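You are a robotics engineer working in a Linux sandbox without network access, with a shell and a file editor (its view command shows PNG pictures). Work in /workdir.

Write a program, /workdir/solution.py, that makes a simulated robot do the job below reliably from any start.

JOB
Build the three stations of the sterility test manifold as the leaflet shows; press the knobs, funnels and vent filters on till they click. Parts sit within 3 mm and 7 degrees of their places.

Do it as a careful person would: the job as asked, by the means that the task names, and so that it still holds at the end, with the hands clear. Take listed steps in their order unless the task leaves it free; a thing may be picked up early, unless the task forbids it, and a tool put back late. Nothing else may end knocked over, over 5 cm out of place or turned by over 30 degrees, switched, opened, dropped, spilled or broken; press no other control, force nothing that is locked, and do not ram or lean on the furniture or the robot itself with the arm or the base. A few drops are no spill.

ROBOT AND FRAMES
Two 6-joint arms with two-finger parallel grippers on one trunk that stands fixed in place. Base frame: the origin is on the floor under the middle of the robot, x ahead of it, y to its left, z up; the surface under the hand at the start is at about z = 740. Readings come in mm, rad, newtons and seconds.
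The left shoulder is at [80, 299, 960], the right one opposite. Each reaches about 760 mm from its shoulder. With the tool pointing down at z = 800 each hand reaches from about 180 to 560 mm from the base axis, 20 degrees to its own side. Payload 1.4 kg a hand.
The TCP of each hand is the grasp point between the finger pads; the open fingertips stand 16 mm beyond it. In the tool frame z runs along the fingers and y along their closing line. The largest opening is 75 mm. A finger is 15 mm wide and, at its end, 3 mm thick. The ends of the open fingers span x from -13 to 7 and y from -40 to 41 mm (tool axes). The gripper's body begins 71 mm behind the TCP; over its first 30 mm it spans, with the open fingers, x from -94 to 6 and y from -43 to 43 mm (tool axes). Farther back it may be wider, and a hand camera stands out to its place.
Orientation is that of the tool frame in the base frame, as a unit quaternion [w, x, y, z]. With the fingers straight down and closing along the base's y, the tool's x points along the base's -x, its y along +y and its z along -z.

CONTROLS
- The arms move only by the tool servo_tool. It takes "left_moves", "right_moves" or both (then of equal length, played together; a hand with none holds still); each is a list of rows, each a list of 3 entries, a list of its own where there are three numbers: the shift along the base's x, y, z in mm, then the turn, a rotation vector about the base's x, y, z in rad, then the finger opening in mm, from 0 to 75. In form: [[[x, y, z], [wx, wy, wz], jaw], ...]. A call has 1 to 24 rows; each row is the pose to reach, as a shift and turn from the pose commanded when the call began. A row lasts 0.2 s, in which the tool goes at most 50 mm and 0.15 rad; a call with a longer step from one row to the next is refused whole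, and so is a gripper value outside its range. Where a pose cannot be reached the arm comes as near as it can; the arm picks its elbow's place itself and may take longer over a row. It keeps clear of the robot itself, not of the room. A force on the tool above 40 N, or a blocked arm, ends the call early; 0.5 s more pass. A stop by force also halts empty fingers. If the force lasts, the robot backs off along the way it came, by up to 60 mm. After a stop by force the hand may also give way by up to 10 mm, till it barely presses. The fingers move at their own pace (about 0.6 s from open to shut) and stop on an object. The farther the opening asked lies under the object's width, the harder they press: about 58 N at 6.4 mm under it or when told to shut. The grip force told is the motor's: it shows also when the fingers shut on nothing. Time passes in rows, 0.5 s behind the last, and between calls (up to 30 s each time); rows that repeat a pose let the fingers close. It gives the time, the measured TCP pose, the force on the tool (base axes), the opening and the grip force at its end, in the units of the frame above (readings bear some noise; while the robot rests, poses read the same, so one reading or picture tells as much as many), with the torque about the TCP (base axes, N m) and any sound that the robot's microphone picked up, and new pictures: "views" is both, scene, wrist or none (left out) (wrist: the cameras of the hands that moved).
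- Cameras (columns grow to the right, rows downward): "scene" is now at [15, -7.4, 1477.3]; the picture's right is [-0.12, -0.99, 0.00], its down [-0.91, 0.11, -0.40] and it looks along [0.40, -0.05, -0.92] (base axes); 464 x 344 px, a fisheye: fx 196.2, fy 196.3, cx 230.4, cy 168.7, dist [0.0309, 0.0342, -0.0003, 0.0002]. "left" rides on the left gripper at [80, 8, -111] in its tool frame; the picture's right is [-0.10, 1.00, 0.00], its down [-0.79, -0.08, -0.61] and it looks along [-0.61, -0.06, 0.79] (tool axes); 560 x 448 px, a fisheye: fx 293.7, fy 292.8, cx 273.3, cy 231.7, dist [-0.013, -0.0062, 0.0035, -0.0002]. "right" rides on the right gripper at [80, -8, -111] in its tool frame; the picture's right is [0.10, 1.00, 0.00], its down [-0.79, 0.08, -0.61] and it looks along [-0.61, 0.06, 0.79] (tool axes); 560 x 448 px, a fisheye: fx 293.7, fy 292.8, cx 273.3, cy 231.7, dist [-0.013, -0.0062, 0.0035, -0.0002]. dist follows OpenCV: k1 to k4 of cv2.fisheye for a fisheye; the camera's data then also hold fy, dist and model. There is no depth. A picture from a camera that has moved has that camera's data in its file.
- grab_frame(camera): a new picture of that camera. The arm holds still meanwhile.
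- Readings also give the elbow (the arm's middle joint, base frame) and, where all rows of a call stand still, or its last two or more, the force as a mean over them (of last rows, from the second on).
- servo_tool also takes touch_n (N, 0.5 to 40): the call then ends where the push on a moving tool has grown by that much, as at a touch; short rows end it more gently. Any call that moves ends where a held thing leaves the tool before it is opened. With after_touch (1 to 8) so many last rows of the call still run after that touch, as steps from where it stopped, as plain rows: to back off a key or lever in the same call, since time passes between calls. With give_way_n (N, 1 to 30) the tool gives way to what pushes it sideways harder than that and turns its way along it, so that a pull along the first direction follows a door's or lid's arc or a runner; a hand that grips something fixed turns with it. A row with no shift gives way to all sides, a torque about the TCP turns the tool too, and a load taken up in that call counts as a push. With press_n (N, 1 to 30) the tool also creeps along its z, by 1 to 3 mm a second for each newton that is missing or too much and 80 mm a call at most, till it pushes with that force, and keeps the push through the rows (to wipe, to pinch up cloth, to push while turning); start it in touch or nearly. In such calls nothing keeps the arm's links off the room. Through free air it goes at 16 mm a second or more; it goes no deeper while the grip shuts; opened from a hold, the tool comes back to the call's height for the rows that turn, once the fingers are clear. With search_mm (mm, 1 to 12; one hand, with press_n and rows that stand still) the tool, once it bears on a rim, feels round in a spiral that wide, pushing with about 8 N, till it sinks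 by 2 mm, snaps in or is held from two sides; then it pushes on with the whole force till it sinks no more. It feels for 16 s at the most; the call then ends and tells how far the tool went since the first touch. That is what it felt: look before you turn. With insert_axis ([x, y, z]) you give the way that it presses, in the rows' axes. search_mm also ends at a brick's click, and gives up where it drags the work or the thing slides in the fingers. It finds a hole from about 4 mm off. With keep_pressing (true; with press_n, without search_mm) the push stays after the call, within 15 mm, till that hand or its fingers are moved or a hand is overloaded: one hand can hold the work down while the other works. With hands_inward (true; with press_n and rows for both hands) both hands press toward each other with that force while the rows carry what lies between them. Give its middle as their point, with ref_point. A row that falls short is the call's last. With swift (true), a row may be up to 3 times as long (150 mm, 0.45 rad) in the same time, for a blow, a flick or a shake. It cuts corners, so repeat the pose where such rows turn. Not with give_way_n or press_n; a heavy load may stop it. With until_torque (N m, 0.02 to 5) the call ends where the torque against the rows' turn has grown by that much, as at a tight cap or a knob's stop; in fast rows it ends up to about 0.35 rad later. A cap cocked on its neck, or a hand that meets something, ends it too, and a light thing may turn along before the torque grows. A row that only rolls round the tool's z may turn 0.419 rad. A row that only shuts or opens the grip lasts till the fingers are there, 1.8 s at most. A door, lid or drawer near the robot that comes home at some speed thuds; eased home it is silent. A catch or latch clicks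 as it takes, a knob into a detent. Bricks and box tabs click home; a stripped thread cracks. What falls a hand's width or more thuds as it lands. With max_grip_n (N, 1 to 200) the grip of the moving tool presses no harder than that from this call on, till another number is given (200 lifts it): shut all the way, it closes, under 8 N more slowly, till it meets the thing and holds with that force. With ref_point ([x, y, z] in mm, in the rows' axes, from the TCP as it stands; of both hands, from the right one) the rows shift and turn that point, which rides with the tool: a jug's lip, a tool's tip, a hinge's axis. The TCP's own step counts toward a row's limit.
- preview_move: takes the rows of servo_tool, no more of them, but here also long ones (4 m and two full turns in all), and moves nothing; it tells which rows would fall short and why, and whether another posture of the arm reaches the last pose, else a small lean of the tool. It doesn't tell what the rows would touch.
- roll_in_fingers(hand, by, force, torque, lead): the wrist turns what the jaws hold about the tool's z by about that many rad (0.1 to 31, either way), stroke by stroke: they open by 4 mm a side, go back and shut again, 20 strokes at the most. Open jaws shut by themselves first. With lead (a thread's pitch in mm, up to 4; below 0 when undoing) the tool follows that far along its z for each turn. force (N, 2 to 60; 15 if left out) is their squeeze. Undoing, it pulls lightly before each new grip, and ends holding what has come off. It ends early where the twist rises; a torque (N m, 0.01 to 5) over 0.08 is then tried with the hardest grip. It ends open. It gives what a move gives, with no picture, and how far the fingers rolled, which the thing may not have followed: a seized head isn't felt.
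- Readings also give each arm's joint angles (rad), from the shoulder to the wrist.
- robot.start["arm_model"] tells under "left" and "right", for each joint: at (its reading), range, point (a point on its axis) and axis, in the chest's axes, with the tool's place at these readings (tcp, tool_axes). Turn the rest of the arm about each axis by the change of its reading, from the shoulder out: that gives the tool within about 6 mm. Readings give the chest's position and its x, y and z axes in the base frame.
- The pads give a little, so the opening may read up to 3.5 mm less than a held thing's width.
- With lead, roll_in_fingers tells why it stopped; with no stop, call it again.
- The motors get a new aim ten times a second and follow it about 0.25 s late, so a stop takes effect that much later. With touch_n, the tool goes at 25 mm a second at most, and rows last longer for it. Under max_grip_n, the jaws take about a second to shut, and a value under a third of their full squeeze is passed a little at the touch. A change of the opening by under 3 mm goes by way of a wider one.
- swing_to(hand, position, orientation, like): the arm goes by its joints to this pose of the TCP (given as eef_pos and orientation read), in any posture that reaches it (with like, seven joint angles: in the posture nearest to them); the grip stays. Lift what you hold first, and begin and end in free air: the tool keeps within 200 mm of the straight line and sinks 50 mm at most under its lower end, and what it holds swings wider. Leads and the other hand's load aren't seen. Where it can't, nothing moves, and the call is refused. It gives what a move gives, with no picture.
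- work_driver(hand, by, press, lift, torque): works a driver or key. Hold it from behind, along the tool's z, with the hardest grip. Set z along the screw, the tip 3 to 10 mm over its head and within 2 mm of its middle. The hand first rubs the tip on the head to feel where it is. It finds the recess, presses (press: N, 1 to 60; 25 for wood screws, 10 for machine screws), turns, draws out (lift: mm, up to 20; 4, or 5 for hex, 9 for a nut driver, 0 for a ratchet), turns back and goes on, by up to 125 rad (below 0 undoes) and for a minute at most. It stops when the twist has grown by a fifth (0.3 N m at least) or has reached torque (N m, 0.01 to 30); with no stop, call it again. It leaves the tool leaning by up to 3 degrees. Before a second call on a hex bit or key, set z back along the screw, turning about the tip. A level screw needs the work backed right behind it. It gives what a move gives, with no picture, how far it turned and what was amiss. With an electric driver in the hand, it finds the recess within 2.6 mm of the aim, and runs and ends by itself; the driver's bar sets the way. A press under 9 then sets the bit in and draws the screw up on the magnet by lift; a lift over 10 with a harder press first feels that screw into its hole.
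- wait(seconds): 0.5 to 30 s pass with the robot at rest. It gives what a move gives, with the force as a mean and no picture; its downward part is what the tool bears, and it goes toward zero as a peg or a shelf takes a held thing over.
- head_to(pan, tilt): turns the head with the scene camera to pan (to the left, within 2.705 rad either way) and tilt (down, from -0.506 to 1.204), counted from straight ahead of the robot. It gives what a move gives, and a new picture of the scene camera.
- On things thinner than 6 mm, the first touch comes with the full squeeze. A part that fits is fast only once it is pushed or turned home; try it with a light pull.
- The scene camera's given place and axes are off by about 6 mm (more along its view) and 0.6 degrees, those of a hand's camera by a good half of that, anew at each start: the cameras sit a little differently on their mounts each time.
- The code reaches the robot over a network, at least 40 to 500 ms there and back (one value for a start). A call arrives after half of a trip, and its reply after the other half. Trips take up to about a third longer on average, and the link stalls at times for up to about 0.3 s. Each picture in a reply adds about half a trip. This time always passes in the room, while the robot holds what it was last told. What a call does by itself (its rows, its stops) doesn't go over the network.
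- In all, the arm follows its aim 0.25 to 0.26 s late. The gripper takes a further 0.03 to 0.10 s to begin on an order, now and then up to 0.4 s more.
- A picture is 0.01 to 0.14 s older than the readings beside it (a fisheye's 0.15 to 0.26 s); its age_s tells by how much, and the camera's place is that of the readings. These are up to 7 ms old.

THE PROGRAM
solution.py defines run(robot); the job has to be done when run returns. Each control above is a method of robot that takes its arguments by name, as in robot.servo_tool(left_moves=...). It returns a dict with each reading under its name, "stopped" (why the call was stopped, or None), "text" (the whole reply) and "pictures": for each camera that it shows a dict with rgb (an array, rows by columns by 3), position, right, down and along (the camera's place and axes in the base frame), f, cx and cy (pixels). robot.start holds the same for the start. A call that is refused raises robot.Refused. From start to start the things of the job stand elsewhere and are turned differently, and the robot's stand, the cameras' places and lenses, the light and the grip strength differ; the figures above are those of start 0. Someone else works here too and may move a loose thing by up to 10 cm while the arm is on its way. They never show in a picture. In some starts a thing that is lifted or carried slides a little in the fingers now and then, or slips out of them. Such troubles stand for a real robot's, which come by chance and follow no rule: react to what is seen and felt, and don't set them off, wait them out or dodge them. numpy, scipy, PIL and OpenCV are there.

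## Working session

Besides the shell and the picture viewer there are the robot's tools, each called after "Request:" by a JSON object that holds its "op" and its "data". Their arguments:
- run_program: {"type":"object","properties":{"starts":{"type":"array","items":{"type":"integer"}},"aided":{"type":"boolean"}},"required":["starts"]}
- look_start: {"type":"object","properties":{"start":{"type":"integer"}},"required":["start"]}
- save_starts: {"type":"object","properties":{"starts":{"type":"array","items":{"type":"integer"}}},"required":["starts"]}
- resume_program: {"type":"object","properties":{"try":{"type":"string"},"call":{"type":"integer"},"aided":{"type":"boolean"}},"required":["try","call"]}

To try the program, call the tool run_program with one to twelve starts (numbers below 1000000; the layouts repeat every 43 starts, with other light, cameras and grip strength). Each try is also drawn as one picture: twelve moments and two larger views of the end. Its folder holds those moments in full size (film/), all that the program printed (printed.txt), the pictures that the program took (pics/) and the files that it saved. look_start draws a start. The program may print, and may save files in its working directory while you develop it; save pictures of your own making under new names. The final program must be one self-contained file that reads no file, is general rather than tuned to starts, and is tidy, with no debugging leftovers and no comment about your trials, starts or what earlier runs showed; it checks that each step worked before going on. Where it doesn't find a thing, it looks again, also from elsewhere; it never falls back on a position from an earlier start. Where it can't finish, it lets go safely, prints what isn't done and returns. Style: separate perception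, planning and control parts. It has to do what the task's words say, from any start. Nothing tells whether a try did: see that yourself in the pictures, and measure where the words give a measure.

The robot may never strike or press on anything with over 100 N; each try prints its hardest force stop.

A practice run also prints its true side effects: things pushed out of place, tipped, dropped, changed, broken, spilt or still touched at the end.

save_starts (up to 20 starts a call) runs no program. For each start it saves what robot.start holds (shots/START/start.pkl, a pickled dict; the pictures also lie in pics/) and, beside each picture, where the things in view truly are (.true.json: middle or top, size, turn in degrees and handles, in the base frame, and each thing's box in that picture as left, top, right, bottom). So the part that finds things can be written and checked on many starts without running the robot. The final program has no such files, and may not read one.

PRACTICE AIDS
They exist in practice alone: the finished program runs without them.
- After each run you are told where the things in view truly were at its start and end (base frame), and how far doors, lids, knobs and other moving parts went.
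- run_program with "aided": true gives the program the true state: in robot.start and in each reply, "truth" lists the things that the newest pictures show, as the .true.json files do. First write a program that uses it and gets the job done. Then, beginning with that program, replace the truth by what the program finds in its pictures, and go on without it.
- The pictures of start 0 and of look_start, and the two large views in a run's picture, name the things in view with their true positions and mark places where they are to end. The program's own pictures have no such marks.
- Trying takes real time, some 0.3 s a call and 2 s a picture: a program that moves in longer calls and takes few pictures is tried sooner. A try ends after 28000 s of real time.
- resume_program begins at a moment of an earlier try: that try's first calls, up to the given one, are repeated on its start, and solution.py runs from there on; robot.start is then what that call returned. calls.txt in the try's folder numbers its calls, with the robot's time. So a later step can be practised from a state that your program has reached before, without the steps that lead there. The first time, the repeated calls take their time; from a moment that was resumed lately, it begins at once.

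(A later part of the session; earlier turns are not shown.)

View /workdir/v/a.png

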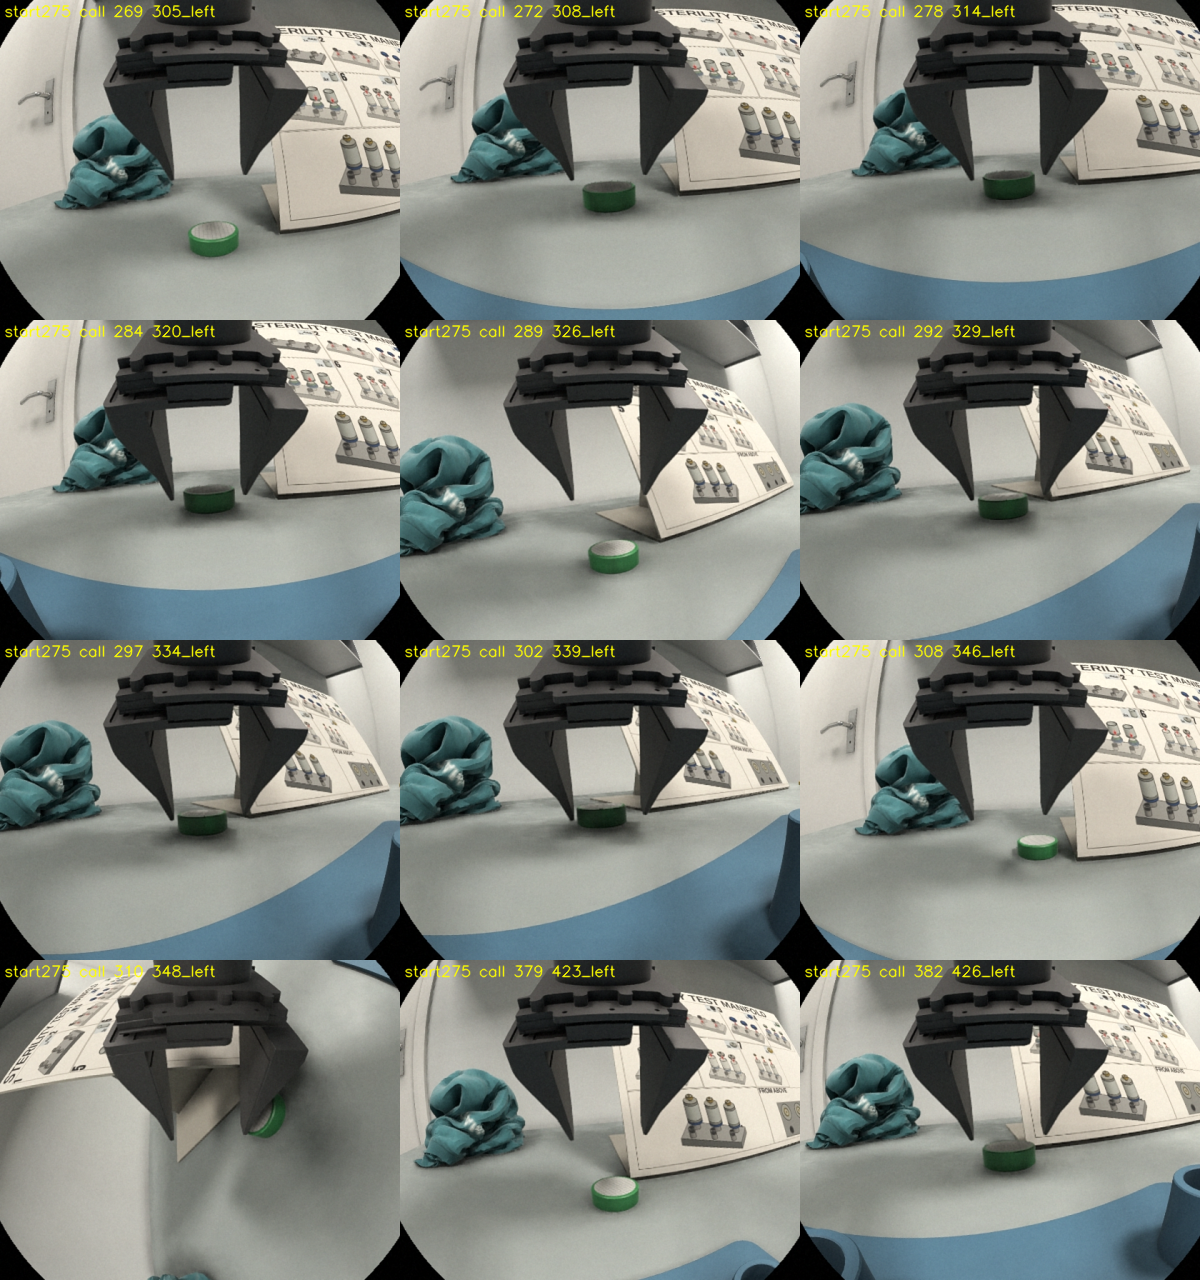

